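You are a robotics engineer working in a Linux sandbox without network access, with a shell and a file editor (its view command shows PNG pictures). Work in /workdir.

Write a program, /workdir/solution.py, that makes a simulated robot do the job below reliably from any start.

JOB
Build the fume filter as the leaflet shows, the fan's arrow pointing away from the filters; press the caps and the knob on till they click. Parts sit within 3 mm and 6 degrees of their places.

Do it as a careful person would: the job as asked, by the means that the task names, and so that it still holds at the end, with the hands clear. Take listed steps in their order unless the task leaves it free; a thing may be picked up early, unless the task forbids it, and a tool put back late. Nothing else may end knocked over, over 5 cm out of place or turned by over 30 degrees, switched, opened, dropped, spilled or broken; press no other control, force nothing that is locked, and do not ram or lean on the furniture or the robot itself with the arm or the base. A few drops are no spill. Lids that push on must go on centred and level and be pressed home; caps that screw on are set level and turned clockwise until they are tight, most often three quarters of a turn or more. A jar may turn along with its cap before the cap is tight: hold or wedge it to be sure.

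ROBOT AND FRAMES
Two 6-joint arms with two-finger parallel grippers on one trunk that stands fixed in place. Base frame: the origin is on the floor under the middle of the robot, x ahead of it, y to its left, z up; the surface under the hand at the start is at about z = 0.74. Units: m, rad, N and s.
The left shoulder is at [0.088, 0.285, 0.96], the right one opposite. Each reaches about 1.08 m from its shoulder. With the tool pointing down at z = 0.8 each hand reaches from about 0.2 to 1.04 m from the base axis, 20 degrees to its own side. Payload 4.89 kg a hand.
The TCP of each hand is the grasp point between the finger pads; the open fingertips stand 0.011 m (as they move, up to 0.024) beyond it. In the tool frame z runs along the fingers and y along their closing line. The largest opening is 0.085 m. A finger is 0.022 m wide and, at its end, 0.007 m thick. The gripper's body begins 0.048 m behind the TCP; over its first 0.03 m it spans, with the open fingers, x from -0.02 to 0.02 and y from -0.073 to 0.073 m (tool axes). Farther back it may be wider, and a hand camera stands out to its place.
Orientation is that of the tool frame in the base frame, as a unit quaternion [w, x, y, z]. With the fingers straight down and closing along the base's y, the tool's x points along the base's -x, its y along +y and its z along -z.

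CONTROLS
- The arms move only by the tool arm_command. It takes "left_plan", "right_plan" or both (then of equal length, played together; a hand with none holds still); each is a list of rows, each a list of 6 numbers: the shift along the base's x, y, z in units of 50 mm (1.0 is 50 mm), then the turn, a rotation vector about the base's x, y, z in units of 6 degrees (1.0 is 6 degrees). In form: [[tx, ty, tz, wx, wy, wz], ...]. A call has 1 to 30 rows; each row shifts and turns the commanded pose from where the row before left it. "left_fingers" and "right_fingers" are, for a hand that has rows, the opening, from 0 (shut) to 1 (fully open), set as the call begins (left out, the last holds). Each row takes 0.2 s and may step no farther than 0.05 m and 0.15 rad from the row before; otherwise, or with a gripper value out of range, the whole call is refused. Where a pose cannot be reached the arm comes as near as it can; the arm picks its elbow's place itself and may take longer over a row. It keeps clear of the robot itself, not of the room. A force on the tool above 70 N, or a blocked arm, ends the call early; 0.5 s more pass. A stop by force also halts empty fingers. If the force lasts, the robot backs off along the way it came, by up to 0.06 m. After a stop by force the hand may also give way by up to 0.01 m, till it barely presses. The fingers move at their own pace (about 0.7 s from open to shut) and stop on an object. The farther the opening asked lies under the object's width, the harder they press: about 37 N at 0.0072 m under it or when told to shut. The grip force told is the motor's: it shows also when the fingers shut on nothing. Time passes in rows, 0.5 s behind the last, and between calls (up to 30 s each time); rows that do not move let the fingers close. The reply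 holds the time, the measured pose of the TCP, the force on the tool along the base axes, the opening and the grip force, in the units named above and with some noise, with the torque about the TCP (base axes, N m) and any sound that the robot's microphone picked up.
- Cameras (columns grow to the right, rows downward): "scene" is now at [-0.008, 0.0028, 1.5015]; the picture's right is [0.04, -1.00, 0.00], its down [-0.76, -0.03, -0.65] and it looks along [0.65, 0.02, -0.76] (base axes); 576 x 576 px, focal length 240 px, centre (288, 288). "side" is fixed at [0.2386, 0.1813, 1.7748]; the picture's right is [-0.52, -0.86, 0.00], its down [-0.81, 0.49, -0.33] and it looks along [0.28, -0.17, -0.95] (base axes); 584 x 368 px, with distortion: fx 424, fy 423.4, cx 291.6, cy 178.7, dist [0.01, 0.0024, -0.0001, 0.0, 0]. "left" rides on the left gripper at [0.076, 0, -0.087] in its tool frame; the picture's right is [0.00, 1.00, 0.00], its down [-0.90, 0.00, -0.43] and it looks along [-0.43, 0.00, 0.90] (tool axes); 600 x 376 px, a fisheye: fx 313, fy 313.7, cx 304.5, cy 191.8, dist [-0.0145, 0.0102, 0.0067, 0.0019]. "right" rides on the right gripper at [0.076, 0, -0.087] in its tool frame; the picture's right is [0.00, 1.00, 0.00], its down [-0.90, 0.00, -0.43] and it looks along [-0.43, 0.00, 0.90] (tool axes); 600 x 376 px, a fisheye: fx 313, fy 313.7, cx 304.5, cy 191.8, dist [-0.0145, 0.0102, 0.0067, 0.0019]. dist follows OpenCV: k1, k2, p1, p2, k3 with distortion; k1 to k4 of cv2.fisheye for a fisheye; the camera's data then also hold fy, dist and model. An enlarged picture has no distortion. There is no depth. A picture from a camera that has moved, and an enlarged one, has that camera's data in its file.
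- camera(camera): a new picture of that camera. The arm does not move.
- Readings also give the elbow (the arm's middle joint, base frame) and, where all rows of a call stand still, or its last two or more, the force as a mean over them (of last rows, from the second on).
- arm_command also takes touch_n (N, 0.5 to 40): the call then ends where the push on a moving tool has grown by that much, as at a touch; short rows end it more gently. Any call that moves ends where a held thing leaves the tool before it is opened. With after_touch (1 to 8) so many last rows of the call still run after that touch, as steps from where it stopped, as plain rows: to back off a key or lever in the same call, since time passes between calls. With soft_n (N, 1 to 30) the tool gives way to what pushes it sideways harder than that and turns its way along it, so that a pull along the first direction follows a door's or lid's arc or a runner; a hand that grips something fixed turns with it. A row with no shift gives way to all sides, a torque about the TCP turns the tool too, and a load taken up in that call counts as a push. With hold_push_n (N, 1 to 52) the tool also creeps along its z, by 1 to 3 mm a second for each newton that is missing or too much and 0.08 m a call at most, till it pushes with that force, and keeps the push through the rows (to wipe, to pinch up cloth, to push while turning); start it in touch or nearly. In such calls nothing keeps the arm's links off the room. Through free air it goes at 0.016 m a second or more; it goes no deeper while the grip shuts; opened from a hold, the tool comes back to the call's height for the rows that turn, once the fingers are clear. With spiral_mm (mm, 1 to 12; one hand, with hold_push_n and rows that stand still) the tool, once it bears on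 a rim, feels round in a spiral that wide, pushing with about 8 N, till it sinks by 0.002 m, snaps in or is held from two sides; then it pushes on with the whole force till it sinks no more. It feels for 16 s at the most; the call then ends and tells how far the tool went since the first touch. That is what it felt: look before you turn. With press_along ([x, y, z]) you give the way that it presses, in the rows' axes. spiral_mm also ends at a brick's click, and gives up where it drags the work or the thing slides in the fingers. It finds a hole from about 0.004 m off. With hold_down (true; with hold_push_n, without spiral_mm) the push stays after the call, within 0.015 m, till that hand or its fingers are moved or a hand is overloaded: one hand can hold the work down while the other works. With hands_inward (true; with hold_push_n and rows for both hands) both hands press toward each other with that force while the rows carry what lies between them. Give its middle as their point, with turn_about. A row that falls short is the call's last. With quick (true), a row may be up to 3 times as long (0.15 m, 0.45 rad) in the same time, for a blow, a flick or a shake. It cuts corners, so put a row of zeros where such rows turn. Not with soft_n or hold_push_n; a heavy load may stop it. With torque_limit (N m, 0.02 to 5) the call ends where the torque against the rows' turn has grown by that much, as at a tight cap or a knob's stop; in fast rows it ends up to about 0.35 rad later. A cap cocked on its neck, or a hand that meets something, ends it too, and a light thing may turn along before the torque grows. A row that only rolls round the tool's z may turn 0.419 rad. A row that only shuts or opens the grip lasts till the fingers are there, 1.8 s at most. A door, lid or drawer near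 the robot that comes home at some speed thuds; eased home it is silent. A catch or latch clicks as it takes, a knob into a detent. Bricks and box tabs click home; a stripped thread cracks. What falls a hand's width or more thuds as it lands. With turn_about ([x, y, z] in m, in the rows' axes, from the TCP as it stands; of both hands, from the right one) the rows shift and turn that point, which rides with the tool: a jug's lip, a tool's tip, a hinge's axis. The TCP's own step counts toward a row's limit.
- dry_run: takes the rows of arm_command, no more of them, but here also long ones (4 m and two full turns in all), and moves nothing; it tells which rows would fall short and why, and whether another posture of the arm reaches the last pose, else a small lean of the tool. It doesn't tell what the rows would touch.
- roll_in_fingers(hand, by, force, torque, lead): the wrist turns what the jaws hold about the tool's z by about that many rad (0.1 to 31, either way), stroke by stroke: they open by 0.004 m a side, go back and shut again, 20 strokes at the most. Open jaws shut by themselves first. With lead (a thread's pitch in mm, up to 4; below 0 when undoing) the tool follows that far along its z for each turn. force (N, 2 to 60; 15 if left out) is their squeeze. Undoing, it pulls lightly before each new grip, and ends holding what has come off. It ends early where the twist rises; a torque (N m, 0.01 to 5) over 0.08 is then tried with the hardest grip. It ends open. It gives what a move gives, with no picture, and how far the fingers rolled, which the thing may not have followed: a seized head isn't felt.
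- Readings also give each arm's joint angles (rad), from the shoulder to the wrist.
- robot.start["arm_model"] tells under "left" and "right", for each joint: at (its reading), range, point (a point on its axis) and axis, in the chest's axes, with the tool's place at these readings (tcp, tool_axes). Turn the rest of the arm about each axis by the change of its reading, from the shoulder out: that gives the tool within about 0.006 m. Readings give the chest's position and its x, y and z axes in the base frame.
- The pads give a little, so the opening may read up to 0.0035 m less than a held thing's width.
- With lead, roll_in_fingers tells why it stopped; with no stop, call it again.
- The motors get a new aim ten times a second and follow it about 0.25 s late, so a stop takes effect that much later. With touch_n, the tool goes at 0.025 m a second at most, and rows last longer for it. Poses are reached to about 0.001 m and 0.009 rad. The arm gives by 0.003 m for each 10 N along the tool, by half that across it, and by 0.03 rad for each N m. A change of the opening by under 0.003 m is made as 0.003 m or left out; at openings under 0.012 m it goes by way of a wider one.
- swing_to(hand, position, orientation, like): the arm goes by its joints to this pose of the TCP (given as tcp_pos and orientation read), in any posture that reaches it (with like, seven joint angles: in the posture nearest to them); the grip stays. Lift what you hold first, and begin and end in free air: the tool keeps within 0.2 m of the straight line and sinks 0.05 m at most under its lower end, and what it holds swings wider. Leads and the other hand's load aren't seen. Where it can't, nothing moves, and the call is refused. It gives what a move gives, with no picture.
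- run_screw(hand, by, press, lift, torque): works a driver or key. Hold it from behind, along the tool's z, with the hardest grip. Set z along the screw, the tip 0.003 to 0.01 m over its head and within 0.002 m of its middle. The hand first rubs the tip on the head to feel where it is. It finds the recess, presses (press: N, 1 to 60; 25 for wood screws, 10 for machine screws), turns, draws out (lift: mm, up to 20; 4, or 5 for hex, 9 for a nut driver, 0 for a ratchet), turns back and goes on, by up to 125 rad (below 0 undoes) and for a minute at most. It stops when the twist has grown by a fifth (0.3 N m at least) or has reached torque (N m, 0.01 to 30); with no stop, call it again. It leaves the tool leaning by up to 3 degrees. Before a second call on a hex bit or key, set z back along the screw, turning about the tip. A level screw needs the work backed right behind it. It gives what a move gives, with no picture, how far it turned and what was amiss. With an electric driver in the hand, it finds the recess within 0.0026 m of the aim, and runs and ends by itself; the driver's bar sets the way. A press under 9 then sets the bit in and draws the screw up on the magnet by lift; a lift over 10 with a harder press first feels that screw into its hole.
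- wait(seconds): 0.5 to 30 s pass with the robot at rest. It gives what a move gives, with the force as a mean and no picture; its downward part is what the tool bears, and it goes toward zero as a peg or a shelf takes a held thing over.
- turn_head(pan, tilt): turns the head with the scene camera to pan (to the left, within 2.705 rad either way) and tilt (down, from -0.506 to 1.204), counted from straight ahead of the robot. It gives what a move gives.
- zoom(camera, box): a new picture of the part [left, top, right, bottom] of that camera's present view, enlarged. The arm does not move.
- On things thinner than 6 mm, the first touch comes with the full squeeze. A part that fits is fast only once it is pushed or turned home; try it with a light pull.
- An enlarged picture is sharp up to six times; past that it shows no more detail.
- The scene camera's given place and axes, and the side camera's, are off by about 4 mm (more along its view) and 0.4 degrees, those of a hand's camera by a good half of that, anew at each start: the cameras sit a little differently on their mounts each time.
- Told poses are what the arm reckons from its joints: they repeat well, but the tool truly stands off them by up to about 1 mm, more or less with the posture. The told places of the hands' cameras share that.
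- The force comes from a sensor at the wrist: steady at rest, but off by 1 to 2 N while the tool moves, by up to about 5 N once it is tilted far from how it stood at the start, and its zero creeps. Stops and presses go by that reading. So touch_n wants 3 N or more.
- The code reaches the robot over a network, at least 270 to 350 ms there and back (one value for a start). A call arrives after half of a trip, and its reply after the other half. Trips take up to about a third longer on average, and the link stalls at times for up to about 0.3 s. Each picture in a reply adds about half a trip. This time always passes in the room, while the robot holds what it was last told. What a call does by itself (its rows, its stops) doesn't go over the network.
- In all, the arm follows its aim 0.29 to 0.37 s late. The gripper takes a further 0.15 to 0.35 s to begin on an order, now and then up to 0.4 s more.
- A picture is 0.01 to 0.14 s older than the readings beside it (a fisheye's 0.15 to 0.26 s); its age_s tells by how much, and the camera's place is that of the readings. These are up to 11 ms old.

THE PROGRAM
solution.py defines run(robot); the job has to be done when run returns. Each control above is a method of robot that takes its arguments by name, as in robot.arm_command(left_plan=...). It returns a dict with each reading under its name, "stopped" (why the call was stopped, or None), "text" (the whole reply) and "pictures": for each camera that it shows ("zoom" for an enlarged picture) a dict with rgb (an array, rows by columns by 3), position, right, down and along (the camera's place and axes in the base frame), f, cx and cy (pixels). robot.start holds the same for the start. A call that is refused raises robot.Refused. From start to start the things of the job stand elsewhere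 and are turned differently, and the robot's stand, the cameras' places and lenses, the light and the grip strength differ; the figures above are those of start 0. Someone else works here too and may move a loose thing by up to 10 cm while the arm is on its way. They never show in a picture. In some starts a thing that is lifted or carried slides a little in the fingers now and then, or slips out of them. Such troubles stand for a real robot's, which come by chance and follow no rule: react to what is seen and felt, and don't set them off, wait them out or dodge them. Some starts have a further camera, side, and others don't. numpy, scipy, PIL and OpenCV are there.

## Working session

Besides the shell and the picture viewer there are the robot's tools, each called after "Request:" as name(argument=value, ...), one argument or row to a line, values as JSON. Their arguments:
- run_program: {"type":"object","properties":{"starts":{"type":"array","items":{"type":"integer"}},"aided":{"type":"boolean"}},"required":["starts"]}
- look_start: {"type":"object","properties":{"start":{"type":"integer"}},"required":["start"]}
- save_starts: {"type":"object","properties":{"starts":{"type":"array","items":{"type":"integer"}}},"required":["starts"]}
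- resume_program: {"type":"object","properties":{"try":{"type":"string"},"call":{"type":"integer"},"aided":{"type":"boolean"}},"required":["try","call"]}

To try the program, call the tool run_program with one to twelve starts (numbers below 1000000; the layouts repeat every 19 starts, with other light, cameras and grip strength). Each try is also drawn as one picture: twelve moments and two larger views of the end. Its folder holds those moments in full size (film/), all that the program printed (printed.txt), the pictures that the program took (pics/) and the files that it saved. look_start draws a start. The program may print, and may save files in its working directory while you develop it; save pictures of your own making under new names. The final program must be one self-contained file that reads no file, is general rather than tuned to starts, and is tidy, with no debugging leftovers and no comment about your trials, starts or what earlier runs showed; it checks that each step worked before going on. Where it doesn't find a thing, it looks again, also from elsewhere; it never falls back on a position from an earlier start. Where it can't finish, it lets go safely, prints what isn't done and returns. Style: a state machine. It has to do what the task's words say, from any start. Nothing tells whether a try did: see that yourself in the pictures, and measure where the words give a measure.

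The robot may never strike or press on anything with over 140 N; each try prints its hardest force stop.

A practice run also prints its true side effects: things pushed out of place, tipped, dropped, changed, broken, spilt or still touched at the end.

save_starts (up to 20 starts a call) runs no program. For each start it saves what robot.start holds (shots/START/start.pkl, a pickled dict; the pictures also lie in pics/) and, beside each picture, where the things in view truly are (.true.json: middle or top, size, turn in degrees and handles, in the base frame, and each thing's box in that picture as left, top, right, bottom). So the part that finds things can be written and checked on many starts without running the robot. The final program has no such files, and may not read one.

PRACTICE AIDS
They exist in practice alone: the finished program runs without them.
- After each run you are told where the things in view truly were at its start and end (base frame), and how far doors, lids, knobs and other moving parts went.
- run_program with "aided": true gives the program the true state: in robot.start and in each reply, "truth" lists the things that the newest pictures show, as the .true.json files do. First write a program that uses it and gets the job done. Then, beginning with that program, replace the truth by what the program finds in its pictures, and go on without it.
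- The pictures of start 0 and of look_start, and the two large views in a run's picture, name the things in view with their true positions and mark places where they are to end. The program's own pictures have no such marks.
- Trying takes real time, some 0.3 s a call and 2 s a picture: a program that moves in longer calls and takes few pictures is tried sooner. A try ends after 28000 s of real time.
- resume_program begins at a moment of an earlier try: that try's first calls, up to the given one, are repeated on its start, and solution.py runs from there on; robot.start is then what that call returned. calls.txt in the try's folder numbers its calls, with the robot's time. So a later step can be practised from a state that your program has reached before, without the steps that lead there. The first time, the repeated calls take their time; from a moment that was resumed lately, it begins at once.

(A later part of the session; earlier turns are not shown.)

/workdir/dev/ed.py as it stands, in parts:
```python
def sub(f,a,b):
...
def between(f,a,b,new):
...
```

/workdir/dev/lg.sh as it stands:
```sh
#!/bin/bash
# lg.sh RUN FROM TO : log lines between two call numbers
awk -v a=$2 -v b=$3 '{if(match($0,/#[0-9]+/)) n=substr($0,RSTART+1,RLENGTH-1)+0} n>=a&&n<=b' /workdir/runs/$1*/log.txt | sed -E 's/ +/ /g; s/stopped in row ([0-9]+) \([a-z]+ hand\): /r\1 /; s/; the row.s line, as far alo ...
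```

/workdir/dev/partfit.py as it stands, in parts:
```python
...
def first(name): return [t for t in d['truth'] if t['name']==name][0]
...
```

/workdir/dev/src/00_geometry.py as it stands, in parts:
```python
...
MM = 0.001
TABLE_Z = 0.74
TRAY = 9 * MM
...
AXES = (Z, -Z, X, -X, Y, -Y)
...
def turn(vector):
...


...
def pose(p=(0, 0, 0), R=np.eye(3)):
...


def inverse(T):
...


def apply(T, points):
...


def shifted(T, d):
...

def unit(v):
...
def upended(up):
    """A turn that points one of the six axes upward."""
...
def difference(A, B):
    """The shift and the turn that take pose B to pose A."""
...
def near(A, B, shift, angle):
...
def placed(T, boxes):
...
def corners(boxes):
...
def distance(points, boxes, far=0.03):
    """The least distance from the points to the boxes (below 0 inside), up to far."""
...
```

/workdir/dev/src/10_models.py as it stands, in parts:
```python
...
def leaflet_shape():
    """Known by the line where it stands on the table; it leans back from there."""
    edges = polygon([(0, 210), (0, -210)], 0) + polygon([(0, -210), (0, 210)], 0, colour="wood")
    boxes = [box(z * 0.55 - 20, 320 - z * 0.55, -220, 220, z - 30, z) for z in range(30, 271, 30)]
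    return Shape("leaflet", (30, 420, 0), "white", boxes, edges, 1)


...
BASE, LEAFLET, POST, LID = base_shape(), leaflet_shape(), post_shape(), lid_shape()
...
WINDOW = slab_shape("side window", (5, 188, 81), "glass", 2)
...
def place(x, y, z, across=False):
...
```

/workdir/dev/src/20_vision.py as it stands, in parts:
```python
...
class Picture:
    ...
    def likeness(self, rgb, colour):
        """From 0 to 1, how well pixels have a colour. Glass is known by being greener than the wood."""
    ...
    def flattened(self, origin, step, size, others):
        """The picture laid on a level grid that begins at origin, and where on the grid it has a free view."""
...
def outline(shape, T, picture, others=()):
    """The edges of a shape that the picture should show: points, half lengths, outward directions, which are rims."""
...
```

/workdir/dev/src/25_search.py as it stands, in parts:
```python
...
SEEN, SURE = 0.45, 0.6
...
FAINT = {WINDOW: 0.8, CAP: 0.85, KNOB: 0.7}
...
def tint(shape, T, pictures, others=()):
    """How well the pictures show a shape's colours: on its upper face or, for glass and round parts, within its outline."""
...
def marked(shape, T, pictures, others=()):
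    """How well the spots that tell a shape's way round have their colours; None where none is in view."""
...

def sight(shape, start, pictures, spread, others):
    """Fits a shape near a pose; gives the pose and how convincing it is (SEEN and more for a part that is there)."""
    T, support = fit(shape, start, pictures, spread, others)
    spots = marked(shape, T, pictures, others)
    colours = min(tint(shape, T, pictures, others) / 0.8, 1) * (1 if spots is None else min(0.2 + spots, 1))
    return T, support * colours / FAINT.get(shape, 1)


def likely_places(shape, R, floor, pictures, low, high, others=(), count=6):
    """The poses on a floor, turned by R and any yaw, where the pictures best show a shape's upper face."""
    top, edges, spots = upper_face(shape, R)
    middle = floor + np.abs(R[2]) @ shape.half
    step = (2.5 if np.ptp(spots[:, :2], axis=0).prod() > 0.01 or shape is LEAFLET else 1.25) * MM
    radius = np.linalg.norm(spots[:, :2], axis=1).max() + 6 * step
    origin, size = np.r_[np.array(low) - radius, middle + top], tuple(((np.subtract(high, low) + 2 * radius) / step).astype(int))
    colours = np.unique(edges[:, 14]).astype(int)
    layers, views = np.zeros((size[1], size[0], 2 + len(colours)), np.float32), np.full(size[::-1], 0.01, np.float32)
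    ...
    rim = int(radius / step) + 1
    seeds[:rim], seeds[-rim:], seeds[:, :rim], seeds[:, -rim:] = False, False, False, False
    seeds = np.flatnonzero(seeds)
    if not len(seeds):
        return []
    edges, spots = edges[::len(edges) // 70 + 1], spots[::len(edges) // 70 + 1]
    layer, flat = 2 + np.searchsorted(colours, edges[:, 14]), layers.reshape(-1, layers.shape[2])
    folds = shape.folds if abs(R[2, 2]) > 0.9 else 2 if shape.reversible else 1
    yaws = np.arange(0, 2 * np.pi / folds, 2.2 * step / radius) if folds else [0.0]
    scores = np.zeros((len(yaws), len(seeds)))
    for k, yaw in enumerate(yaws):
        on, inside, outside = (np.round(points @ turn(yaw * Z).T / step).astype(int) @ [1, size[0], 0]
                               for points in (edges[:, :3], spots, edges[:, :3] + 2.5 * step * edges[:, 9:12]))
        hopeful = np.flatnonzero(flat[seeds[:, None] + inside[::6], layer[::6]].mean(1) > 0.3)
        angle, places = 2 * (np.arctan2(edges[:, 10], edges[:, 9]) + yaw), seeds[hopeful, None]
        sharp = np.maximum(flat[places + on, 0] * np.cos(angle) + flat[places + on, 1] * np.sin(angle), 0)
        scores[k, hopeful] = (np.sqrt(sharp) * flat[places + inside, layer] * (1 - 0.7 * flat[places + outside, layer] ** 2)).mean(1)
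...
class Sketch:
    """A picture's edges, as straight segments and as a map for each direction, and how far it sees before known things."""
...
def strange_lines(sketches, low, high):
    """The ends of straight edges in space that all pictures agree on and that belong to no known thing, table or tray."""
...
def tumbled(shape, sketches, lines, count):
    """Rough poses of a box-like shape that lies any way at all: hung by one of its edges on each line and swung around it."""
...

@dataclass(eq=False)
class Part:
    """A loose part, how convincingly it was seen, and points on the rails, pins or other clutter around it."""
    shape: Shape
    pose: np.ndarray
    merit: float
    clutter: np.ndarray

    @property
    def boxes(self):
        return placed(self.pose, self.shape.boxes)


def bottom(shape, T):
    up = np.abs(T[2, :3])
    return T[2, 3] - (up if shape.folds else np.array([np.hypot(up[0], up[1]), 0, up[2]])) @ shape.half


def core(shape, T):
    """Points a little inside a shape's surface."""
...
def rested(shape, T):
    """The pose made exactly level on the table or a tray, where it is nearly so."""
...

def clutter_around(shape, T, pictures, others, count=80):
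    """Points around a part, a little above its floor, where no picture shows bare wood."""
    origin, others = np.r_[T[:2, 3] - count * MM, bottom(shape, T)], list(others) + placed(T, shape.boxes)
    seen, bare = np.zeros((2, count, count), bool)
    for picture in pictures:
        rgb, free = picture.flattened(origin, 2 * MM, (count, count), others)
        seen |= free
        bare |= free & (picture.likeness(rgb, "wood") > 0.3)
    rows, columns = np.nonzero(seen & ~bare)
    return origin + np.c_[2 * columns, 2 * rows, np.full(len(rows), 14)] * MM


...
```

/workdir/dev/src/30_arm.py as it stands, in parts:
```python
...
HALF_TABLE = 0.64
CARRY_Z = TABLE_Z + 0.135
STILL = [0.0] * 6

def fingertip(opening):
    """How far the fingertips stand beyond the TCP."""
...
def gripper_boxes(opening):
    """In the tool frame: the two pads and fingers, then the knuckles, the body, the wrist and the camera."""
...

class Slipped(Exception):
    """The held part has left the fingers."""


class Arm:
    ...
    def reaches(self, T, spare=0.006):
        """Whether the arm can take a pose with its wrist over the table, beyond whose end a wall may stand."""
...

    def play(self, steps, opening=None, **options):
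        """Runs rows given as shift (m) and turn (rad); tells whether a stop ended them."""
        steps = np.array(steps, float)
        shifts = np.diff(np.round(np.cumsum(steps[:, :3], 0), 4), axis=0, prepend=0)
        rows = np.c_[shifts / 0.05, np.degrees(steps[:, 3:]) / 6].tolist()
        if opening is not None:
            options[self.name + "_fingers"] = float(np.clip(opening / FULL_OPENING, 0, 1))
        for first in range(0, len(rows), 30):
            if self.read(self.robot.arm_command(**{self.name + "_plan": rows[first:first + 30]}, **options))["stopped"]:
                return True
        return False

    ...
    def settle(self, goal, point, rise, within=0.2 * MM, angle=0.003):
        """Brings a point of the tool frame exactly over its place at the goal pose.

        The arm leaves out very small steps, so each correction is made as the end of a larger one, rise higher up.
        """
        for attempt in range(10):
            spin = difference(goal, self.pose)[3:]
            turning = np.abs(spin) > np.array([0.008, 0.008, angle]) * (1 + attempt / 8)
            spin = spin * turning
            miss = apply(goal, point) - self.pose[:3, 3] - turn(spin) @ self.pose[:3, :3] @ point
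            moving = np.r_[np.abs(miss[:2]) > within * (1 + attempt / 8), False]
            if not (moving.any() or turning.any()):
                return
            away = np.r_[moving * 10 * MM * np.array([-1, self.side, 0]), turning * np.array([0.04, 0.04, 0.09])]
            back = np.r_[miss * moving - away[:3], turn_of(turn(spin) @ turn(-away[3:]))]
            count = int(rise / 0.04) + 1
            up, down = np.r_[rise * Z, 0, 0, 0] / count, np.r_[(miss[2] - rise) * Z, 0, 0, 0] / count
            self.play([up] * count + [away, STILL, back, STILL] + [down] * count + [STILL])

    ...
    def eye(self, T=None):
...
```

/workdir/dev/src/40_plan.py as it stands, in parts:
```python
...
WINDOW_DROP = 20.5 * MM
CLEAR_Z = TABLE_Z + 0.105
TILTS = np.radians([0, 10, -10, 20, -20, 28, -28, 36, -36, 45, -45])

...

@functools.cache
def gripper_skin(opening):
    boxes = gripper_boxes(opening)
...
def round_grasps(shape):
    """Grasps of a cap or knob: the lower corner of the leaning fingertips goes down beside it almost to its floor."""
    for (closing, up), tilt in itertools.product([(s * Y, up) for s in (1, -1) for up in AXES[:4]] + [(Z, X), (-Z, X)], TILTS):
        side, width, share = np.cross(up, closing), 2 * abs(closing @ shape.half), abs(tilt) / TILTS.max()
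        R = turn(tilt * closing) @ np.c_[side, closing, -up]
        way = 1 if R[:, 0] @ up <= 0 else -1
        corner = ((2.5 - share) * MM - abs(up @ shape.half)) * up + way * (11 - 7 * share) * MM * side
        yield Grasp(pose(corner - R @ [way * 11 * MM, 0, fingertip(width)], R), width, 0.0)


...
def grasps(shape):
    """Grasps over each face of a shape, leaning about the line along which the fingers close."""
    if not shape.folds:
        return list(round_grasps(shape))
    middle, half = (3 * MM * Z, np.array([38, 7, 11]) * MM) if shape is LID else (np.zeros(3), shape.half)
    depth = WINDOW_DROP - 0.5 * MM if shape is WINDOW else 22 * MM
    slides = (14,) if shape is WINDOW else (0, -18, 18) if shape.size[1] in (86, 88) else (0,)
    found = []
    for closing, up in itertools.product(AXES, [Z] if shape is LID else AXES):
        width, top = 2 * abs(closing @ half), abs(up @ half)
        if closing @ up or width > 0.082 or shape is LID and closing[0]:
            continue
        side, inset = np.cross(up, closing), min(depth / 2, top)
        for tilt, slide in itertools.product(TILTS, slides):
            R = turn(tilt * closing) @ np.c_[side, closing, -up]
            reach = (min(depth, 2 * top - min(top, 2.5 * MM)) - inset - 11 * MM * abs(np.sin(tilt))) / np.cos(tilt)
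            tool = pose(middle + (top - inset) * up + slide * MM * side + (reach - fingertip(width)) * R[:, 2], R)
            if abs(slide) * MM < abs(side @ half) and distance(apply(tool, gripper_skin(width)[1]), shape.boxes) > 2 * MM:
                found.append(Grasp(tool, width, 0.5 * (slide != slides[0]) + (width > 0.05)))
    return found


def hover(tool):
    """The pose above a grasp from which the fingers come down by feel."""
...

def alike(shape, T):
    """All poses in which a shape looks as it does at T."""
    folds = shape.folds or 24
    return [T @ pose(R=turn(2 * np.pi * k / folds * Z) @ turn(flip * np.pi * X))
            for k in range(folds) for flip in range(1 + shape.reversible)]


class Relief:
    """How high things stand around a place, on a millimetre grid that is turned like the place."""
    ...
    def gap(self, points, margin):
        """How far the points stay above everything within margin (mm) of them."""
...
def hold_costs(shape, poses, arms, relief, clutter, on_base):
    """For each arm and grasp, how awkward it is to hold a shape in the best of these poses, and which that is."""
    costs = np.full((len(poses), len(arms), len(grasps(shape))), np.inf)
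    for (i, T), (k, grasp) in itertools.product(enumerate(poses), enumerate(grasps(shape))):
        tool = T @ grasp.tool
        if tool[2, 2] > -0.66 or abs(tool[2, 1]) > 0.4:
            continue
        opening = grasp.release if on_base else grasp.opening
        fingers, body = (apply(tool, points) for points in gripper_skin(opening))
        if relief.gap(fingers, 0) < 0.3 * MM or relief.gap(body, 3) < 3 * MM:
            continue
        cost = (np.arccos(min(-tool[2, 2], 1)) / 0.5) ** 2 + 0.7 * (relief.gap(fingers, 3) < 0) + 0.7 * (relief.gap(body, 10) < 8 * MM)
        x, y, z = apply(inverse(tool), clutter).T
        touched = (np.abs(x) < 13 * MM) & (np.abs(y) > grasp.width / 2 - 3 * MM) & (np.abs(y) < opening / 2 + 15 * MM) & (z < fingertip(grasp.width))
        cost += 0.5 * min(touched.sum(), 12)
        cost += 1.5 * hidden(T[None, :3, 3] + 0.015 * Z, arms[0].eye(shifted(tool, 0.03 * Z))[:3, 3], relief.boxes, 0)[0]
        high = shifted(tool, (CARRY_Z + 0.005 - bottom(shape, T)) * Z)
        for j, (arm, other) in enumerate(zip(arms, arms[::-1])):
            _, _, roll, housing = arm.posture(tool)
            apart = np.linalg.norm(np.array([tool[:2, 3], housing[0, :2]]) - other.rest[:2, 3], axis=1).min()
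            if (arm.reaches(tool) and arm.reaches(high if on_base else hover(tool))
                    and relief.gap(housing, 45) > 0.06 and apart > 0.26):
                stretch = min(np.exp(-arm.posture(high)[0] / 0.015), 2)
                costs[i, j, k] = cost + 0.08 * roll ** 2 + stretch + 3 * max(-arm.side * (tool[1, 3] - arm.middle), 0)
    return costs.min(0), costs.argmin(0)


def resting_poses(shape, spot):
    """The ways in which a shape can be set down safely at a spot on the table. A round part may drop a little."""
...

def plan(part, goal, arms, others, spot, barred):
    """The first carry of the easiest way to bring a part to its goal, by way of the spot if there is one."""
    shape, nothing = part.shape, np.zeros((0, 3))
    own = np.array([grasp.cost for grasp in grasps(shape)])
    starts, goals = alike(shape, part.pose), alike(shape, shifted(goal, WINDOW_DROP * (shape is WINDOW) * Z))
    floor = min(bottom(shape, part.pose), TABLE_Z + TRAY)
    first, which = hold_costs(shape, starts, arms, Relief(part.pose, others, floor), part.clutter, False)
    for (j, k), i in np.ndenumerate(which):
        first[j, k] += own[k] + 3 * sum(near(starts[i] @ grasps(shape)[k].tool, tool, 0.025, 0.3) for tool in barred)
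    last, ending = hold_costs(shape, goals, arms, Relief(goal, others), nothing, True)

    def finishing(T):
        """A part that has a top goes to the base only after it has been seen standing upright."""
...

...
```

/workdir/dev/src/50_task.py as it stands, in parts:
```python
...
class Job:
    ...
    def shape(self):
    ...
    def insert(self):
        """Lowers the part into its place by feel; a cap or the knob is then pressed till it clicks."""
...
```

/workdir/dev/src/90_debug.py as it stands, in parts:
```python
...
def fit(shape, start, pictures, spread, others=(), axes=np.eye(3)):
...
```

View /workdir/pics/m.png

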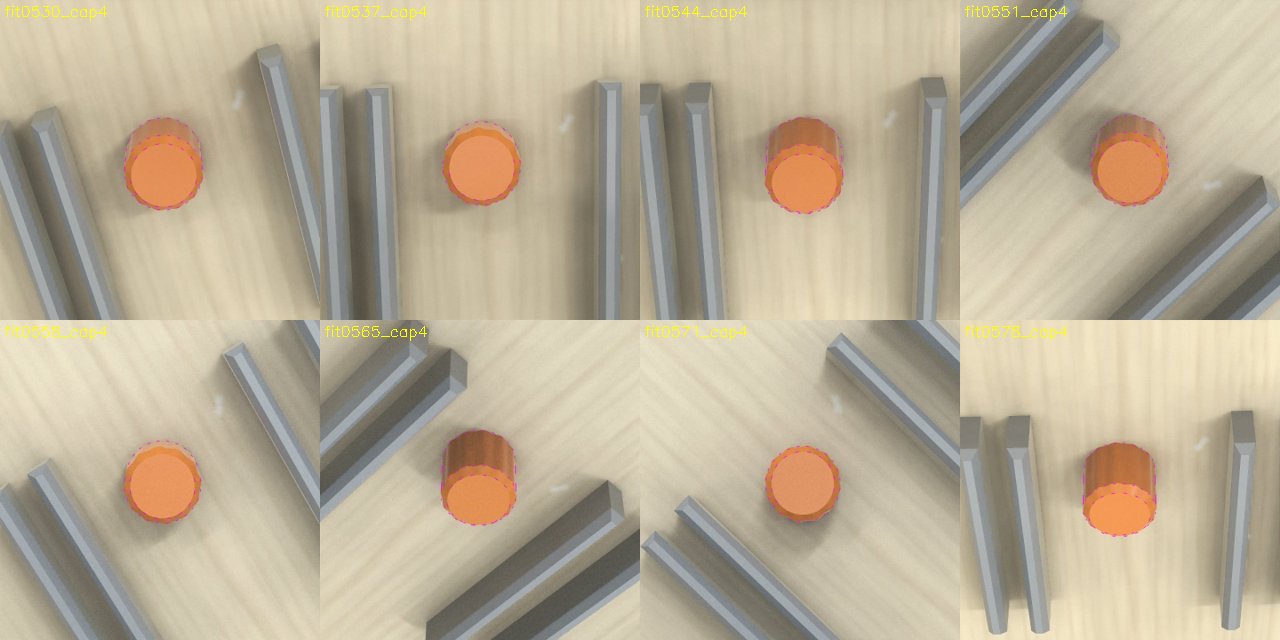

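```bash
cd /workdir && grep -a stock runs/014_start62/log.txt | cut -c1-2000 | sed 's/.*pleated/pleated/' ; grep -a -A12 "^recover" runs/014_start67/log.txt | cut -c1-200; dev/lg.sh 014_start73 565 621 150 | grep -v "fit#.*assembly"
```

```text
pleated filter 0.76 [876, 304, 788, 7, 10, 70] | side window 0.74 [805, -317, 790, 0, 0, 1] | side window 0.58 [855, -317, 790, 0, 0, 1] | cap 0.74 [571, 280, 756, 0, 0, 0] | cap 0.71 [729, 378, 756, 0, 0, 0] | cap 0.68 [731, 262, 756, 0, 0, 0] | knob 0.73 [589, 110, 748, 0, 0, 0] gone: []
   stock [ 738.  251.  882.] new: cap 0.84 [732, 259, 756, 0, 0, 0] | cap 0.70 [647, 200, 756, 0, 0, 0] gone: []
recover [2 post] #101 262s cpu 56 height 36.9 at [ 690. -188.  830.   -0.    0.   82.]
    #102 263s r 5r  [ 689.6 -188.   903.4] F [-0.2  0.5  0.1] o 0.0  
search [2 post] #102 263s cpu 56 
    #103 268s r 12r fingers=1.0 [ 619.3 -110.2 1043. ] F [-0.4  0.5  0.5] o 84.7  
    #105 272s r 14r fingers=1.0 [ 732.4 -187.  1024.6] F [-0.3  0.6  0.6] o 84.7  
    #107 276s r 14r fingers=1.0 [ 618.5 -264.6 1043.9] F [ 0.1 -0.1  0.6] o 84.7  
   stock [ 690. -188.  830.] new: post 0.80 [690, -188, 790, 0, 0, 82] gone: []
choose [2 post] #108 276s cpu 57 
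approach [2 post] #108 276s cpu 60 right cost 2.2 final True tilt 0 at [ 690. -188.  790.    0.    0.   82.]
    #109 284s r 14r fingers=1.0 [ 689.6 -187.5  904.9] F [-0.2  0.1  0.6] o 84.7  
    fit#110 post s=4 q=0.82 [ 0.41 -0.26  0.31 -0.06 -0.01 -0.4 ]
    merit=0.82
    #111 287s r 7r fingers=0.36 [ 689.6 -188.6  870.4] F [-0.3  0.   0.8] o 30.7  
 fit#565 cap s=0.6 q=0.72 [-0.11 0.56 -0.09 -0.02 0.07 -0.01]
 fit#565 cap s=1 q=0.73 [ 0.12 0.47 -5.64 -0.07 0.28 -0.2 ]
choose [18 knob] #565 1364s cpu 117 
approach [18 knob] #565 1364s cpu 118 left cost 1.0 final True tilt 10 at [520. 295. 758. -0. 0. 60.]
 #566 1370s l 18r fingers=1.0 [ 532.7 317.1 905.2] F [ 0.2 -0.6 1.2] o 84.8 
 fit#567 knob s=4 q=0.64 [-0.01 1.02 -0.24 0.55 0.13 0. ]
 merit=0.91
 #568 1374s l 7r fingers=0.38 [ 520.8 299. 870.5] F [ 0.1 -0.4 0.8] o 33.2 
 settled 0 [-0.32 0.22 0.5 ] [-0.18 -0.04 -0.12]
 #569 1380s l 25r touch_n=5 [ 521. 299.2 776.2] F [-0.2 -0.5 1.5] o 33.2 
grip [18 knob] #569 1380s cpu 118 
 #570 1382s l 5r fingers=0.0 [ 521. 299.2 776.3] F [-0.2 -0.4 1.6] o 21.6 
 #571 1384s l 1r [ 521. 299.2 776.3] F [-0.3 -0.3 1.6] o 21.6 
 #572 1386s l 6r [ 521. 299.2 817. ] F [-0.2 -0.6 0.6] o 21.6 
carry [18 knob] #572 1386s cpu 118 
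 #573 1392s l 27r [781.8 -48.9 901.9] F [-0.4 0. 0.6] o 21.6 
 fit#575 knob s=0.6 q=0.65 [ 1.07 -0.74 0.45 -0.12 0.04 -0.01]
 fit#575 knob s=4 q=0.65 [ 1.37 -0.76 0.17 -0.11 0.55 -0.01]
 fit#575 knob s=4 q=0.65 [ 2.22 -0.72 -6.29 -0.11 0.49 -0.01]
 fit#575 knob s=4 q=0.50 [ 1.07 -0.46 -10.4 -0.02 7.6 0. ]
align [18 knob] #575 1392s cpu 118 
 #576 1396s l 6r [783.1 -49. 829.5] F [ 0. -0.1 1.4] o 21.6 
 fit#578 knob s=0.6 q=0.62 [ 0.3 -0.23 0.12 -0.05 0.04 -0. ]
 fit#578 knob s=4 q=0.62 [ 0.37 -0.22 0.13 -0.04 0.55 -0. ]
 fit#578 knob s=4 q=0.62 [ 1.39 -0.2 -6.45 -0.04 0.55 -0. ]
 fit#578 knob s=4 q=0.61 [ 2.45 -0.18 -13.06 -0.04 0.54 -0. ]
 #579 1399s l 5r [783. -49.7 810.5] F [-0.4 -0.4 1.2] o 21.6 
 #580 1401s l 7r [783.5 -49.9 810.6] F [-0.3 -0.3 1.1] o 22.1 
 #581 1404s l 7r [783.3 -49.9 811. ] F [-0.4 -0.1 0.8] o 22.1 
 settled 2 [ 0.05 -0.23 0.2 ] [-0.05 0.08 -0.07]
insert [18 knob] #581 1404s cpu 119 height 21.7
 #582 1408s l 18r touch_n=6 [783.2 -49.9 790.5] F [-0.1 0.1 1.8] o 22.1 r18 TOUCH 
 #583 1411s l 10r _push_n=35 s_along=[ 0 0 -1] [783.3 -50.2 785.4] F [-9.2 4.2 35.3] o 21.6 heard: snap
release [18 knob] #583 1411s cpu 119 height -3.9
 #584 1415s l 5r fingers=0.3 [783.3 -50.1 785.5] F [-0.5 0. 1.3] o 25.2 
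 #585 1416s l 1r [783.3 -50.1 785.4] F [-0.3 0. 1.4] o 25.2 
 #586 1418s l 5r [783.3 -49.2 796.7] F [-0.3 0.1 0.7] o 25.2 
check [18 knob] #586 1418s cpu 119 
 #587 1421s l 9r [781.7 -48.8 900.8] F [ 0.1 -0.1 1.1] o 25.2 
 #588 1423s l 5r fingers=1.0 [781.7 -48.8 900.9] F [-0.2 -0.2 1.1] o 84.8 
 #589 1424s l 1r [781.7 -48.8 900.9] F [ 0. -0.3 1.1] o 84.8 
 fit#590 knob s=0.6 q=0.55 [ 0.07 -0.16 0.03 0.01 -0.05 -0.01]
 fit#590 knob s=1 q=0.55 [-0.07 0.47 -1.73 -0.07 -0.22 -0.33]
search [18 knob] #590 1424s cpu 119 
 #591 1430s l 22r [ 350.2 457. 1169.6] F [-0.9 -0.9 1.2] o 84.8 
 #592 1435s r 19r fingers=1.0 [ 710.4 33.2 1043. ] F [ 0.1 -0.5 -0.1] o 85.3 
 #594 1439s r 11r fingers=1.0 [ 803.4 -80.6 1025.1] F [-1.1 0.4 0.4] o 85.3 
 #596 1445s r 21r fingers=1.0 [ 709. -122.4 1043.3] F [ 0.1 0.2 0.1] o 85.3 
 stock [781. -45. 770.] new: knob 0.49 [782, -48, 770, 0, 0, 0] gone: []
choose [18 knob] #597 1445s cpu 134 
approach [18 knob] #597 1445s cpu 135 right cost 6.6 final True tilt 10 at [782. -48. 770. 0. -0. 90.]
 #598 1465s r 13r fingers=1.0 [782.1 -71.9 905.3] F [-0.6 -0.1 0.2] o 85.3 
 fit#599 knob s=4 q=0.78 [ 0.47 0.42 -0.23 -0.4 0.02 -0.03]
 merit=0.85
 #600 1469s r 7r fingers=0.38 [783.1 -50.7 869.8] F [-1.1 -0.2 1.1] o 32.8 
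 settled 0 [ 0.24 -0.14 -0.2 ] [-0.06 -0.27 -0.07]
 #601 1474s r 22r touch_n=5 [782.8 -50.6 790. ] F [-0.6 0.3 0.6] o 32.8 
grip [18 knob] #601 1474s cpu 135 
 #602 1477s r 5r fingers=0.0 [782.5 -50.6 790. ] F [-2.2 0.1 0.8] o 22.1 
 #603 1478s r 1r [782.5 -50.6 790. ] F [-2.2 0.2 0.6] o 22.1 
 #604 1480s r 6r [782.7 -50.2 827.4] F [-2. 1.2 -6.4] o 22.1 
carry [18 knob] #604 1480s cpu 135 
 #605 1483s r 9r [782.4 -48.5 906.9] F [ 2. 0.4 -2.6] o 22.1 
 fit#607 knob s=0.6 q=0.21 [-0.58 0.14 -0.32 -0.03 0.02 0. ]
 fit#607 knob s=4 q=0.33 [ 6.53 0.27 -1.43 -0.01 -7.89 0. ]
 fit#607 knob s=4 q=0.33 [ 4.69 0.29 -7.44 0.01 -8.31 -0. ]
 fit#607 knob s=4 q=0.29 [-5.54 0.18 -4.45 -0.05 0.45 0. ]
find_base [18 knob] #607 1483s cpu 135 
 #608 1487s r 12r [ 673.5 -273.5 900.4] F [-3.2 4.3 -8.2] o 22.1 
finish [18 knob] #616 1504s cpu 147 
 #617 1511s r 12r [784. -48.6 915.2] F [-4.7 2.4 13.9] o 22.1 heard: pop
 #618 1513s r 7r [784.9 -50.5 907.3] F [-1.2 3.6 23.2] o 21.6 
 fit#619 knob s=0.6 q=0.15 [ 0.19 -0.06 0.11 0. -0. -0. ]
 fit#619 knob s=4 q=0.26 [-6.19 -0.26 -6. 0.04 -1.3 -0. ]
 fit#619 knob s=4 q=0.14 [-6.11 -0.06 -1.24 -0. 3.57 0. ]
 fit#619 knob s=4 q=0.08 [-3.44 -0.01 -1.98 -0. 2.41 0. ]
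 #620 1516s r 8r [787.2 -49.6 906.4] F [-0.2 1.9 -0.1] o 21.6 r7 the force on the tool passed its limit at 81 N (the readings are from after the stop)
```

```bash
cd /workdir
python3 tools_truth.py 7 | head -14 | cut -c1-150; cat dev/tumble_test.py; cat dev/false_test.py; cat dev/ed.py; cat dev/sum.py
```

```text
== 7 [0.6149, 0.3959, 1.1144] [0.5859, -0.1636, 1.0396] [0.0001, -0.0, 0.96] [0.0, 0.716]
   carbon cassette [0.713, 0.38, 0.789] [0.016, 0.086, 0.08] -93.0 0 
   carbon cassette [0.839, 0.204, 0.789] [0.016, 0.086, 0.08] -93.0 0 
   dust screen [0.706, 0.24, 0.789] [0.01, 0.086, 0.08] -93.0 0 
   end grille [0.703, 0.181, 0.789] [0.005, 0.088, 0.081] -93.0 0 
   end grille [0.847, 0.369, 0.789] [0.005, 0.088, 0.081] -93.0 0 
   filter base [0.812, -0.023, 0.794] [0.236, 0.18, 0.108] -88.0 0 
   filter fan [0.709, 0.31, 0.789] [0.025, 0.086, 0.08] 87.0 0 
   filter lid [0.692, -0.306, 0.763] [0.224, 0.124, 0.028] -95.0 0 
   pleated filter [0.97, 0.349, 0.751] [0.022, 0.086, 0.08] 85.0 90 
   rod cap [0.712, 0.346, 0.756] [0.016, 0.016, 0.014] 102.0 0 
   side window [0.86, -0.319, 0.789] [0.005, 0.188, 0.081] -5.0 0 
   side window [0.91, -0.324, 0.789] [0.005, 0.188, 0.081] -5.0 0 
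   slotted post [0.795, -0.404, 0.79] [0.02, 0.02, 0.082] -83.0 0 
from false_test import *
def show_hits(shape,P,low,high,others,tag,ims,n=3):
    t0=time.time(); res=[]
    S=[Sketch(p,others) for p in P]; L=strange_lines(S,low,high); t1=time.time()-t0
    for sc,T in tumbled(shape,S,L,5):
        T2,m=max((sight(shape,K,P,(2,2,2,3,3,3),others) for K in ([T] if shape.reversible else [T@pose(R=turn(np.pi*a)) for a in(0*X,X,Y,Z)])),key=lambda r:r[1]); res.append((m,sc,T2,np.degrees(np.arccos(min(1,np.abs(T2[2,:3]).max())))))
    print(tag,shape.name,f'{t1:.0f}/{time.time()-t0:.0f}s',' | '.join(f'm{m:.2f} s{sc:.2f} l{l:.0f}' for m,sc,T,l in res),flush=True)
    if res:
        m,sc,T,l=max(res,key=lambda r:r[0]); im=cv2.resize(crop(P,shape,T,others),(200,200)); cv2.putText(im,f'{tag} {m:.2f}',(2,14),0,.45,(0,0,255),1); ims.append(im)
if __name__=='__main__':
    ims=[]
    job=job_at('013_start42',125); job.loose=[p for p in job.loose if p.shape is not POST]
    P=list(run_pics('013_start42',range(127,134))[0].values()); c=np.array([.683,.125])
    show_hits(POST,P,c-.19,c+.19,job.screens(),'42',ims)
    for s in sys.argv[1:]:
        d=prep(int(s)); B=d['B']; fixed=placed(B,BASE.boxes)+placed(d['L'],LEAFLET.boxes)
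        known=[(sh,pose(t['centre'],turn(np.radians(t['yaw'])*Z)@(turn(np.pi/2*Y) if t['tilt']>80 else np.eye(3)))) for sh,ts in d['true'].items() for t in ts]
        for shape in SEARCH_ORDER[:-2]:
            T=next(T for sh,T in known if sh is shape); c=T[:2,3]+[.03,-.02]
            others=fixed+[b for sh,K in known if K is not T and sh is not WINDOW for b in placed(K,sh.boxes)]
            P=d['P'][:3] if np.linalg.norm(d['P'][1].pose[:2,3]-c)<np.linalg.norm(d['P'][4].pose[:2,3]-c) else d['P'][3:]
            show_hits(shape,P,c-.15,c+.15,others,s,ims,2)
    mont(ims,'pics/m.png',6,200)
from survey_test import *
def crop(pics,shape,T,others):
    best=max(pics,key=lambda p:len(outline(shape,T,p,others)[0]))
    im=draw(best,[(shape,T,others)],up=2); c=(best.project(T[:3,3])*2).astype(int); r=int(max(60,2*1.3*np.linalg.norm(shape.half)*best.f/np.linalg.norm(best.pose[:3,3]-T[:3,3])))
    im=cv2.copyMakeBorder(im,r,r,r,r,0); return im[c[1]:c[1]+2*r,c[0]:c[0]+2*r]
if __name__=='__main__':
  ims=[]
  for s in sys.argv[1:]:
    d=prep(int(s)); B=d['B']; P=d['P']; others=placed(B,BASE.boxes)+placed(d['L'],LEAFLET.boxes); c=B[:2,3]
    for shape in SEARCH_ORDER:
        n=sum(sh is shape for sh,_ in STEPS)
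        parts=find(shape,n+1,P,c+[-.27,-.6],c+[.3,.6],others,lambda T:True)
        for p in parts:
            if abs(p.pose[2,2])<.9 or len(parts)>n and p is parts[-1]:
                im=cv2.resize(crop(P,shape,p.pose,others),(240,240)); cv2.putText(im,f'{s} {shape.name} {p.merit:.2f}',(2,14),0,.45,(0,0,255),1); ims.append(im)
        for p in parts[:n]:
            if shape is not WINDOW: others=others+p.boxes
  mont(ims[:20],'pics/m.png',5,240)
def sub(f,a,b):
    f='/workdir/dev/src/'+f if '/' not in f else f
    s=open(f).read(); assert s.count(a)==1,(f,a,s.count(a)); open(f,'w').write(s.replace(a,b))
def between(f,a,b,new):
    f='/workdir/dev/src/'+f if '/' not in f else f
    s=open(f).read(); assert s.count(a)==1,(f,a,s.count(a)); i=s.index(a); j=s.index(b,i+1) if b else len(s); open(f,'w').write(s[:i]+new+s[j:])
"""sum.py RUN [v]: one line per step (v), or only what was unusual"""
import sys,glob,re
V=len(sys.argv)>2
for d in sorted(glob.glob(f'/workdir/runs/{sys.argv[1]}*')):
    out=[];cur=None;state='';odd=set();tot=''
    try: lines=open(d+'/log.txt').read().split('\n')
    except: continue
    steps={}
    for l in lines:
        m=re.match(r'(\w+) \[(\d+) ?(.*?)\] #(\d+) (\d+)s cpu (\d+) ?(.*)',l)
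        if m:
            st,k,name,n,t,cpu,ex=m.groups(); tot=f'{k} built #{n} {t}s cpu{cpu}'
            if k!=cur: cur=k; out=steps[k]=[f"{k} {name.split()[-1] if name else ''} #{n}:"]; first=True
            if st=='approach':
                e=ex.split(); out.append(f"{e[0][0]}{e[6]}"+('' if e[4]=='True' else '>'))
                if not first: odd.add(k)
                first=False
            elif st in('choose','grip','align','check','insert','get_ready','set_down','finish') or st=='find_base' and n=='0': pass
            elif st=='carry':
                if ex: out.append('MISS'+ex[6:]); odd.add(k)
            elif st=='release': out.append('h'+ex[7:])
            else: out.append(st.upper()+'#'+n+(re.sub(r'\s+',' ',ex) if st=='recover' else '')); odd.add(k)
            state=st
        elif l.startswith('    merit='):
            out.append('a'+l[11:])
            if float(l[10:])<.62: odd.add(cur)
        elif l.startswith('    fit#') and 'assembly' not in l:
            q=float(re.search(r'q=([\d.]+)',l).group(1)); v=[float(x) for x in l[l.index('[')+1:l.index(']')].replace('-',' -').split()]
            if state=='check' and 's=0.6' in l:
                out.append(f'c{q:.2f}'.replace('0.','.')+(str([round(x,1) for x in v]).replace(' ','') if V else '')); base=q
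                if q<.66: odd.add(cur)
            elif state=='check' and q>base+.06: out.append(f'HIGH{q:.2f}'); odd.add(cur)
            elif 's=0.6' in l: base=q; drop=0
            elif 's=4' in l and state!='approach':
                if q>max(base+.06,.45):
                    if max(abs(v[0]),abs(v[2]+drop))>2 or abs(v[4])>1.5: out.append(f'slid({base:.2f}>{q:.2f} x{v[0]:.0f} z{v[2]+drop:.0f} r{v[4]:.0f})'); odd.add(cur)
                    base=q
                drop+=7
        elif 'heard' in l:
            s=l[l.index('heard'):][7:20].strip(); out.append(s)
            if s!='snap': odd.add(cur)
        elif l.startswith('Traceback'): out.append('CRASH'); odd.add(cur)
        if 'hardest press' in l: out.append('BUMP'+l.split()[0]+' '+l.split('far:')[-1]); odd.add(cur)
    print(d.split('/')[-1],tot)
    for k,o in steps.items():
        if V or k in odd: print('  ',' '.join(o))
```

```bash
cd /workdir && cp -r dev/src dev/src_014 && cat > /tmp/e1.py <<'E'
import sys; sys.path.insert(0,'/workdir/dev')
from ed import *
# leaflet faces the robot
sub('10_models.py','''    """Known by the line where it stands on the table; it leans back from there."""''','''    """Known by the line where it stands on the table; it leans back from there and faces the robot within 30 degrees."""''')
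sub('10_models.py','''(30, 420, 0), "white", boxes, edges, 1)''','''(30, 420, 0), "white", boxes, edges, 6)''')
sub('25_search.py','''    yaws = np.arange(0, 2 * np.pi / folds, 2.2 * step / radius) if folds else [0.0]''','''    yaws = np.arange(-np.pi / folds, np.pi / folds, 2.2 * step / radius) if folds else [0.0]''')
between('25_search.py','def sight(','def likely_places(','''def sight(shape, start, pictures, spread, others):
    """Fits a shape near a pose; gives the pose and how convincing it is (SEEN and more for a part that is there)."""
    T, support = fit(shape, start, pictures, spread, others)
    spots = marked(shape, T, pictures, others)
    colours = min(tint(shape, T, pictures, others) / 0.8, 1) * (1 if spots is None else min(0.2 + spots, 1))
    bare = max(len(outline(shape, T, picture, others)[0]) / (len(outline(shape, T, picture)[0]) + 3) for picture in pictures)
    faint = 0.8 if shape is POST and abs(T[2, 2]) < 0.7 else FAINT.get(shape, 1)
    return T, support * colours * min(2 * bare, 1) / faint


''')
between('25_search.py','@dataclass(eq=False)\nclass Part:','def bottom(','''@dataclass(eq=False)
class Part:
    """A loose part and how convincingly it was seen."""
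    shape: Shape
    pose: np.ndarray
    merit: float

    @property
    def boxes(self):
        return placed(self.pose, self.shape.boxes)


''')
between('25_search.py','def clutter_around(',None,'''class Floor:
    """A map of where the pictures have shown bare wood. What else they show is taken for the trays' rails and pins."""
    STEP, SIZE, RAIL_TOP = 2 * MM, (330, 700), TABLE_Z + TRAY + 13 * MM

    def __init__(self, centre):
        self.origin = np.r_[centre[:2] - np.array(self.SIZE) * self.STEP / 2, TABLE_Z + TRAY]
        self.seen, self.bare = np.zeros((2, *self.SIZE[::-1]), bool)

    def add(self, pictures, known):
        for picture in pictures:
            rgb, free = picture.flattened(self.origin, self.STEP, self.SIZE, known)
            self.seen |= free
            self.bare |= free & (picture.likeness(rgb, "wood") > 0.3)

    def clutter(self, T):
        """Points on top of the clutter around a place."""
        rows, columns = np.nonzero(self.seen & ~self.bare)
        points = np.c_[self.origin[:2] + np.c_[columns, rows] * self.STEP, np.full(len(rows), self.RAIL_TOP)]
        return points[np.linalg.norm(points - T[:3, 3], axis=1) < 0.12]


class Survey:
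    """A search of some pictures between two corners. accept(shape, pose, gap) tells whether a part can be somewhere."""

    def __init__(self, pictures, low, high, floors, accept):
        self.pictures, self.low, self.high, self.floors, self.accept = pictures, low, high, floors, accept

    def resting(self, shape, up, count, others):
        """Rough poses of a shape that rests with one of its axes up. A round part shows as a spot however it lies."""
        for floor in self.floors:
            R = upended(up) if shape.folds else np.eye(3)
            for score, T in likely_places(shape, R, floor, self.pictures, self.low, self.high, others, count):
                if not shape.folds:
                    for yaw in np.radians(np.arange(0, 360, 30)) if up[0] else [0]:
                        yield pose(np.r_[T[:2, 3], floor + abs(up @ shape.half)], turn(yaw * Z) @ upended(up))
                elif score > 0.22:
                    yield T

    def fallen(self, shape, others):
        """Rough poses of a box-like shape that lies any way at all."""
        sketches = [Sketch(picture, others) for picture in self.pictures]
        turns = ([k * np.pi / 8 * Z for k in range(4)] if shape is POST else [0 * Z] if shape.reversible else
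                 [0 * Z, np.pi * X, np.pi * Y, np.pi * Z])
        for _, T in tumbled(shape, sketches, strange_lines(sketches, self.low, self.high), 10 if shape is POST else 5):
            centre = pose(shape.boxes[0][0][:3, 3])
            yield from (T @ centre @ pose(R=turn(vector)) @ inverse(centre) for vector in turns)

    def find(self, shape, count, others):
        """Up to count parts of one shape; the likelier ways to lie are tried first."""
        ups = [Z] if shape is LID else [Z, -Z, X] if not shape.folds else [Z, X, Y] if shape.reversible else AXES
        ways = [(self.resting(shape, up, 14 if shape is WINDOW else count + 5, others),
                 (3, 3, 4, 5, 5, 4) if shape.folds else (3, 3, 2.5, 1, 1, 12 if up[0] else 0.1)) for up in ups]
        if shape.folds and len(self.pictures) == 3:
            ways.insert(1, (self.fallen(shape, others), (3, 3, 3, 6, 6, 6) if shape is POST else (2, 2, 2, 3, 3, 3)))
        sightings, kept = [], []
        for starts, spread in ways:
            for start in starts:
                if self.accept(shape, start, -3 * MM) and not any(merit > SURE and near(start, T, 0.012, np.pi) for T, merit in kept):
                    sightings.append(sight(shape, start, self.pictures, spread, others))
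            kept = []
            for T, merit in sorted(sightings, key=lambda sighting: -sighting[1]):
                if merit > SEEN and self.accept(shape, T, 0) and all(distance(core(shape, T), placed(K, shape.boxes)) > 0 for K, _ in kept):
                    kept.append((T, merit))
            if sum(merit > SURE for _, merit in kept) >= count:
                break
        return [Part(shape, rested(shape, T), merit) for T, merit in kept[:count]]


''')
E
python3 /tmp/e1.py; sed -n 1,60p dev/survey_test.py
```

```text
from lab import *
import time
sys.path.insert(0,'/workdir'); os.chdir('/workdir')
from tools_truth import truth
NAMES={'slotted post':POST,'dust screen':SCREEN,'pleated filter':PLEATED,'carbon cassette':CARBON,'filter fan':FAN,'end grille':GRILLE,'side window':WINDOW,'filter lid':LID,'rod cap':CAP}
STARTS=[19,21,22,24,26,27,29,30,31,35,36,37]
def prep(s):
    d=load8(f'/workdir/runs/010_start{s}/data.pkl'); sc=[d['pics'][0]['pic']]; B=d['B']
    d['Lq'],L=likely_places(LEAFLET,np.eye(3),TABLE_Z,sc,B[:2,3]+[.08,-.18],B[:2,3]+[.3,.18])[0]
    for h in('left','right'): B,n=calibrate(d['cams'][h],[p['pic'] for p in d['pics'] if p['hand']==h and p['tag']=='roll'],B,(20,20,.01,.01,.01,5))
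    d['B'],d['L']=B,L; d['P']=[p['pic'] for p in d['pics'] if p['tag']=='survey']
    d['true']={}
    for t in truth(s%19):
        if t['name'] in NAMES: d['true'].setdefault(NAMES[t['name']],[]).append(t)
    return d
```

```bash
cd /workdir && cat > /tmp/e2.py <<'E'
import sys; sys.path.insert(0,'/workdir/dev')
from ed import *
between('25_search.py','    def find(self, shape, count, others):',None,'''    def find(self, shape, count, others, thorough):
        """Up to count parts of one shape. The likelier ways to lie are tried first, and all of them if thorough."""
        ups = [Z] if shape is LID else [Z, -Z, X] if not shape.folds else [Z, X, Y] if shape.reversible else AXES
        ways = [(self.resting(shape, up, 14 if shape is WINDOW else count + 5, others),
                 (3, 3, 4, 5, 5, 4) if shape.folds else (3, 3, 2.5, 1, 1, 12 if up[0] else 0.1)) for up in ups]
        if shape.folds and thorough:
            ways.append((self.fallen(shape, others), (3, 3, 3, 6, 6, 6) if shape is POST else (2, 2, 2, 3, 3, 3)))
        sightings, kept, sure = [], [], 0.8 if thorough else SURE
        for starts, spread in ways:
            for start in starts:
                if self.accept(shape, start, -3 * MM) and not any(merit > sure and near(start, T, 0.012, np.pi) for T, merit in kept):
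                    sightings.append(sight(shape, start, self.pictures, spread, others))
            kept = []
            for T, merit in sorted(sightings, key=lambda sighting: -sighting[1]):
                if merit > SEEN and self.accept(shape, T, 0) and all(distance(core(shape, T), placed(K, shape.boxes)) > 0 for K, _ in kept):
                    kept.append((T, merit))
            if sum(merit > sure for _, merit in kept) >= count:
                break
        return [Part(shape, rested(shape, T), merit) for T, merit in kept[:count]]


''')

# ---- arm
sub('30_arm.py','''        for attempt in range(10):
            spin = difference(goal, self.pose)[3:]''','''        for attempt in range(10):
            if not near(self.pose, goal, 0.012, 0.05):
                return
            spin = difference(goal, self.pose)[3:]''')
sub('30_arm.py','''    def play(self, steps''','''    def hover(self, tool):
        """The pose above a grasp from which the fingers come down by feel."""
        heights = np.linspace(max(0.035, CLEAR_Z - tool[2, 3]), 0.035, 8)
        poses = [shifted(tool, height * upward(tool)) for height in heights]
        return next((T for T in poses if self.reaches(T)), poses[-1])

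    def play(self, steps''')
sub('30_arm.py','''CARRY_Z = TABLE_Z + 0.135
''','''CARRY_Z, CLEAR_Z = TABLE_Z + 0.135, TABLE_Z + 0.13
''')
sub('30_arm.py','''class Slipped(''','''def upward(tool):
    """The steepest way up along the pads."""
    return unit(Z - tool[2, 1] * tool[:3, 1])


class Slipped(''')

# ---- plan
sub('40_plan.py','''CLEAR_Z = TABLE_Z + 0.105
''','')
between('40_plan.py','@dataclass(eq=False)\nclass Grasp:','    @property\n    def opening','''@dataclass(eq=False)
class Grasp:
    """The tool's pose in a part's frame, the width between the pads, and how far down its sides they go."""
    tool: np.ndarray
    width: float
    depth: float
    cost: float

''')
between('40_plan.py','@dataclass\nclass Move:','@functools.cache\ndef gripper_skin','''@dataclass
class Move:
    """One carry: to the part's place (final), to a spot for taking it anew, or to the other hand, which takes it (onward)."""
    cost: float
    part: Part
    arm: Arm
    grasp: Grasp
    start: np.ndarray
    goal: np.ndarray
    final: bool
    onward: "Move" = None


''')
sub('40_plan.py','''fingertip(width)], R), width, 0.0)''','''fingertip(width)], R), width, 2 * abs(up @ shape.half) - 2 * MM, 0.0)''')
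between('40_plan.py','    depth = WINDOW_DROP - 0.5','def alike(','''    deep = WINDOW_DROP - 0.5 * MM if shape is WINDOW else 22 * MM
    slides = {WINDOW: (14, 34, 60), LID: (0,)}.get(shape, (0, -18, 18, -32, 32))
    found = []
    for closing, up in itertools.product(AXES, [Z] if shape is LID else AXES):
        width, top, side = 2 * abs(closing @ half), abs(up @ half), np.cross(up, closing)
        if closing @ up or width > 0.082 or shape is LID and closing[0]:
            continue
        full = min(deep, 2 * top - min(0.4 * top, 2.5 * MM))
        for depth, tilt, slide in itertools.product([full] + [0.011] * (full > 0.015 and shape is not LID), TILTS, slides):
            R, inset = turn(tilt * closing) @ np.c_[side, closing, -up], min(depth / 2, top)
            reach = (depth - inset - 11 * MM * abs(np.sin(tilt))) / np.cos(tilt)
            tool = pose(middle + (top - inset) * up + slide * MM * side + (reach - fingertip(width)) * R[:, 2], R)
            if (abs(slide) + 8) * MM < abs(side @ half) and distance(apply(tool, gripper_skin(width)[1]), shape.boxes) > 2 * MM:
                awkward = abs(slide - slides[0]) / 32 + (width > 0.05) + 2 * (depth < full) + 2 * abs(tilt) * (full < 0.015)
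                found.append(Grasp(tool, width, depth, awkward))
    return found


''')
sub('40_plan.py','''        if tool[2, 2] > -0.66 or abs(tool[2, 1]) > 0.4:''','''        if tool[2, 2] > -0.66:''')
sub('40_plan.py','''            if (arm.reaches(tool) and arm.reaches(high if on_base else hover(tool))
                    and relief.gap(housing, 45) > 0.06 and apart > 0.26):''','''            if (apart > 0.26 and arm.reaches(tool) and relief.gap(housing, 45) > 0.06
                    and arm.reaches(high if on_base else shifted(tool, 0.045 * upward(tool)))):''')
between('40_plan.py','def plan(part, goal',None,'''def shunned(tool, barred):
    """How much a tool pose is like those that have failed."""
    return sum((tool[:3, 1] @ B[:3, 1]) ** 2 * np.exp(-(np.linalg.norm(tool[:2, 3] - B[:2, 3]) / 0.018) ** 2)
               * (2 + 2 * near(tool, B, 1, 0.3)) for B in barred)


def meeting(shape, first, last, arms, spot):
    """The easiest way to pass a part from hand to hand over the spot: cost, giver, both grasps and the part's pose."""
    tools = np.array([grasp.tool for grasp in grasps(shape)])
    apart = np.linalg.norm(tools[:, None, :3, 3] - tools[:, :3, 3], axis=2) > 0.034
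    crossing = np.abs(tools[:, :3, 2] @ tools[:, :3, 2].T - 0.1) < 0.45
    totals = np.where(apart & crossing, first[:, :, None] + last[::-1, None], np.inf)
    pairs = np.argwhere(np.isfinite(totals))
    for j, k, m in pairs[np.argsort(totals[tuple(pairs.T)])[:4000]]:
        give, take = grasps(shape)[k], grasps(shape)[m]
        down, across = unit(give.tool[:3, 2] + take.tool[:3, 2]), unit(give.tool[:3, 2] - take.tool[:3, 2]) * arms[j].side
        R = np.array([np.cross(across, down), -across, -down])
        T = pose(spot + 0.23 * Z - R @ take.tool[:3, 3], R)
        if (arms[j].reaches(T @ give.tool, 0.02) and arms[1 - j].reaches(T @ take.tool, 0.02)
                and distance(apply(give.tool, np.vstack(gripper_skin(give.opening))),
                             placed(take.tool, gripper_boxes(take.opening + 0.01))) > 6 * MM):
            return totals[j, k, m], j, k, m, T
    return np.inf, 0, 0, 0, None


def plan(part, goal, arms, others, clutter, spot, barred):
    """The first carry of the easiest way to bring a part to its goal, by way of the spot if there is one."""
    shape, nothing = part.shape, np.zeros((0, 3))
    own = np.array([grasp.cost for grasp in grasps(shape)])
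    starts, goals = alike(shape, part.pose), alike(shape, shifted(goal, WINDOW_DROP * (shape is WINDOW) * Z))
    floor = min(bottom(shape, part.pose), TABLE_Z + TRAY)
    first, which = hold_costs(shape, starts, arms, Relief(part.pose, others, floor), clutter, False)
    for j, k in np.argwhere(np.isfinite(first)):
        first[j, k] += own[k] + shunned(starts[which[j, k]] @ grasps(shape)[k].tool, barred)
    last, ending = hold_costs(shape, goals, arms, Relief(goal, others), nothing, True)

    def finishing(T):
        """A part that has a top goes to the base only after it has been seen standing upright."""
        return last if shape.reversible or T[2, 2] > 0.9 else last + np.inf

    def move(cost, j, k, destination=None):
        final = destination is None
        return Move(cost, part, arms[j], grasps(shape)[k], starts[which[j, k]],
                    alike(shape, goal)[ending[j, k]] if final else destination, final)

    rests, by_rest = resting_poses(shape, spot) if spot is not None else [], []
    if rests:
        relief, onward = Relief(pose(spot), others), np.inf
        holds = np.array([hold_costs(shape, [T], arms, relief, nothing, False)[0] for T in rests])
        for _ in range(3):
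            to_go = (holds + own + np.minimum([finishing(T) for T in rests], onward)).min((1, 2))
            by_rest = holds + 3 + to_go[:, None, None]
            onward = by_rest.min(0)
    totals = first + np.array([finishing(part.pose), *by_rest])
    n, j, k = np.unravel_index(totals.argmin(), totals.shape)
    best = move(totals[n, j, k], j, k, rests[n - 1] if n else None)
    if spot is not None and shape.reversible:
        cost, j, k, m, T = meeting(shape, first, last + own + 5, arms, spot)
        if cost < best.cost:
            best = move(cost, j, k, T)
            best.onward = move(0, 1 - j, m)
    return best


''')
E
python3 /tmp/e2.py
```

```text
(no output)
```

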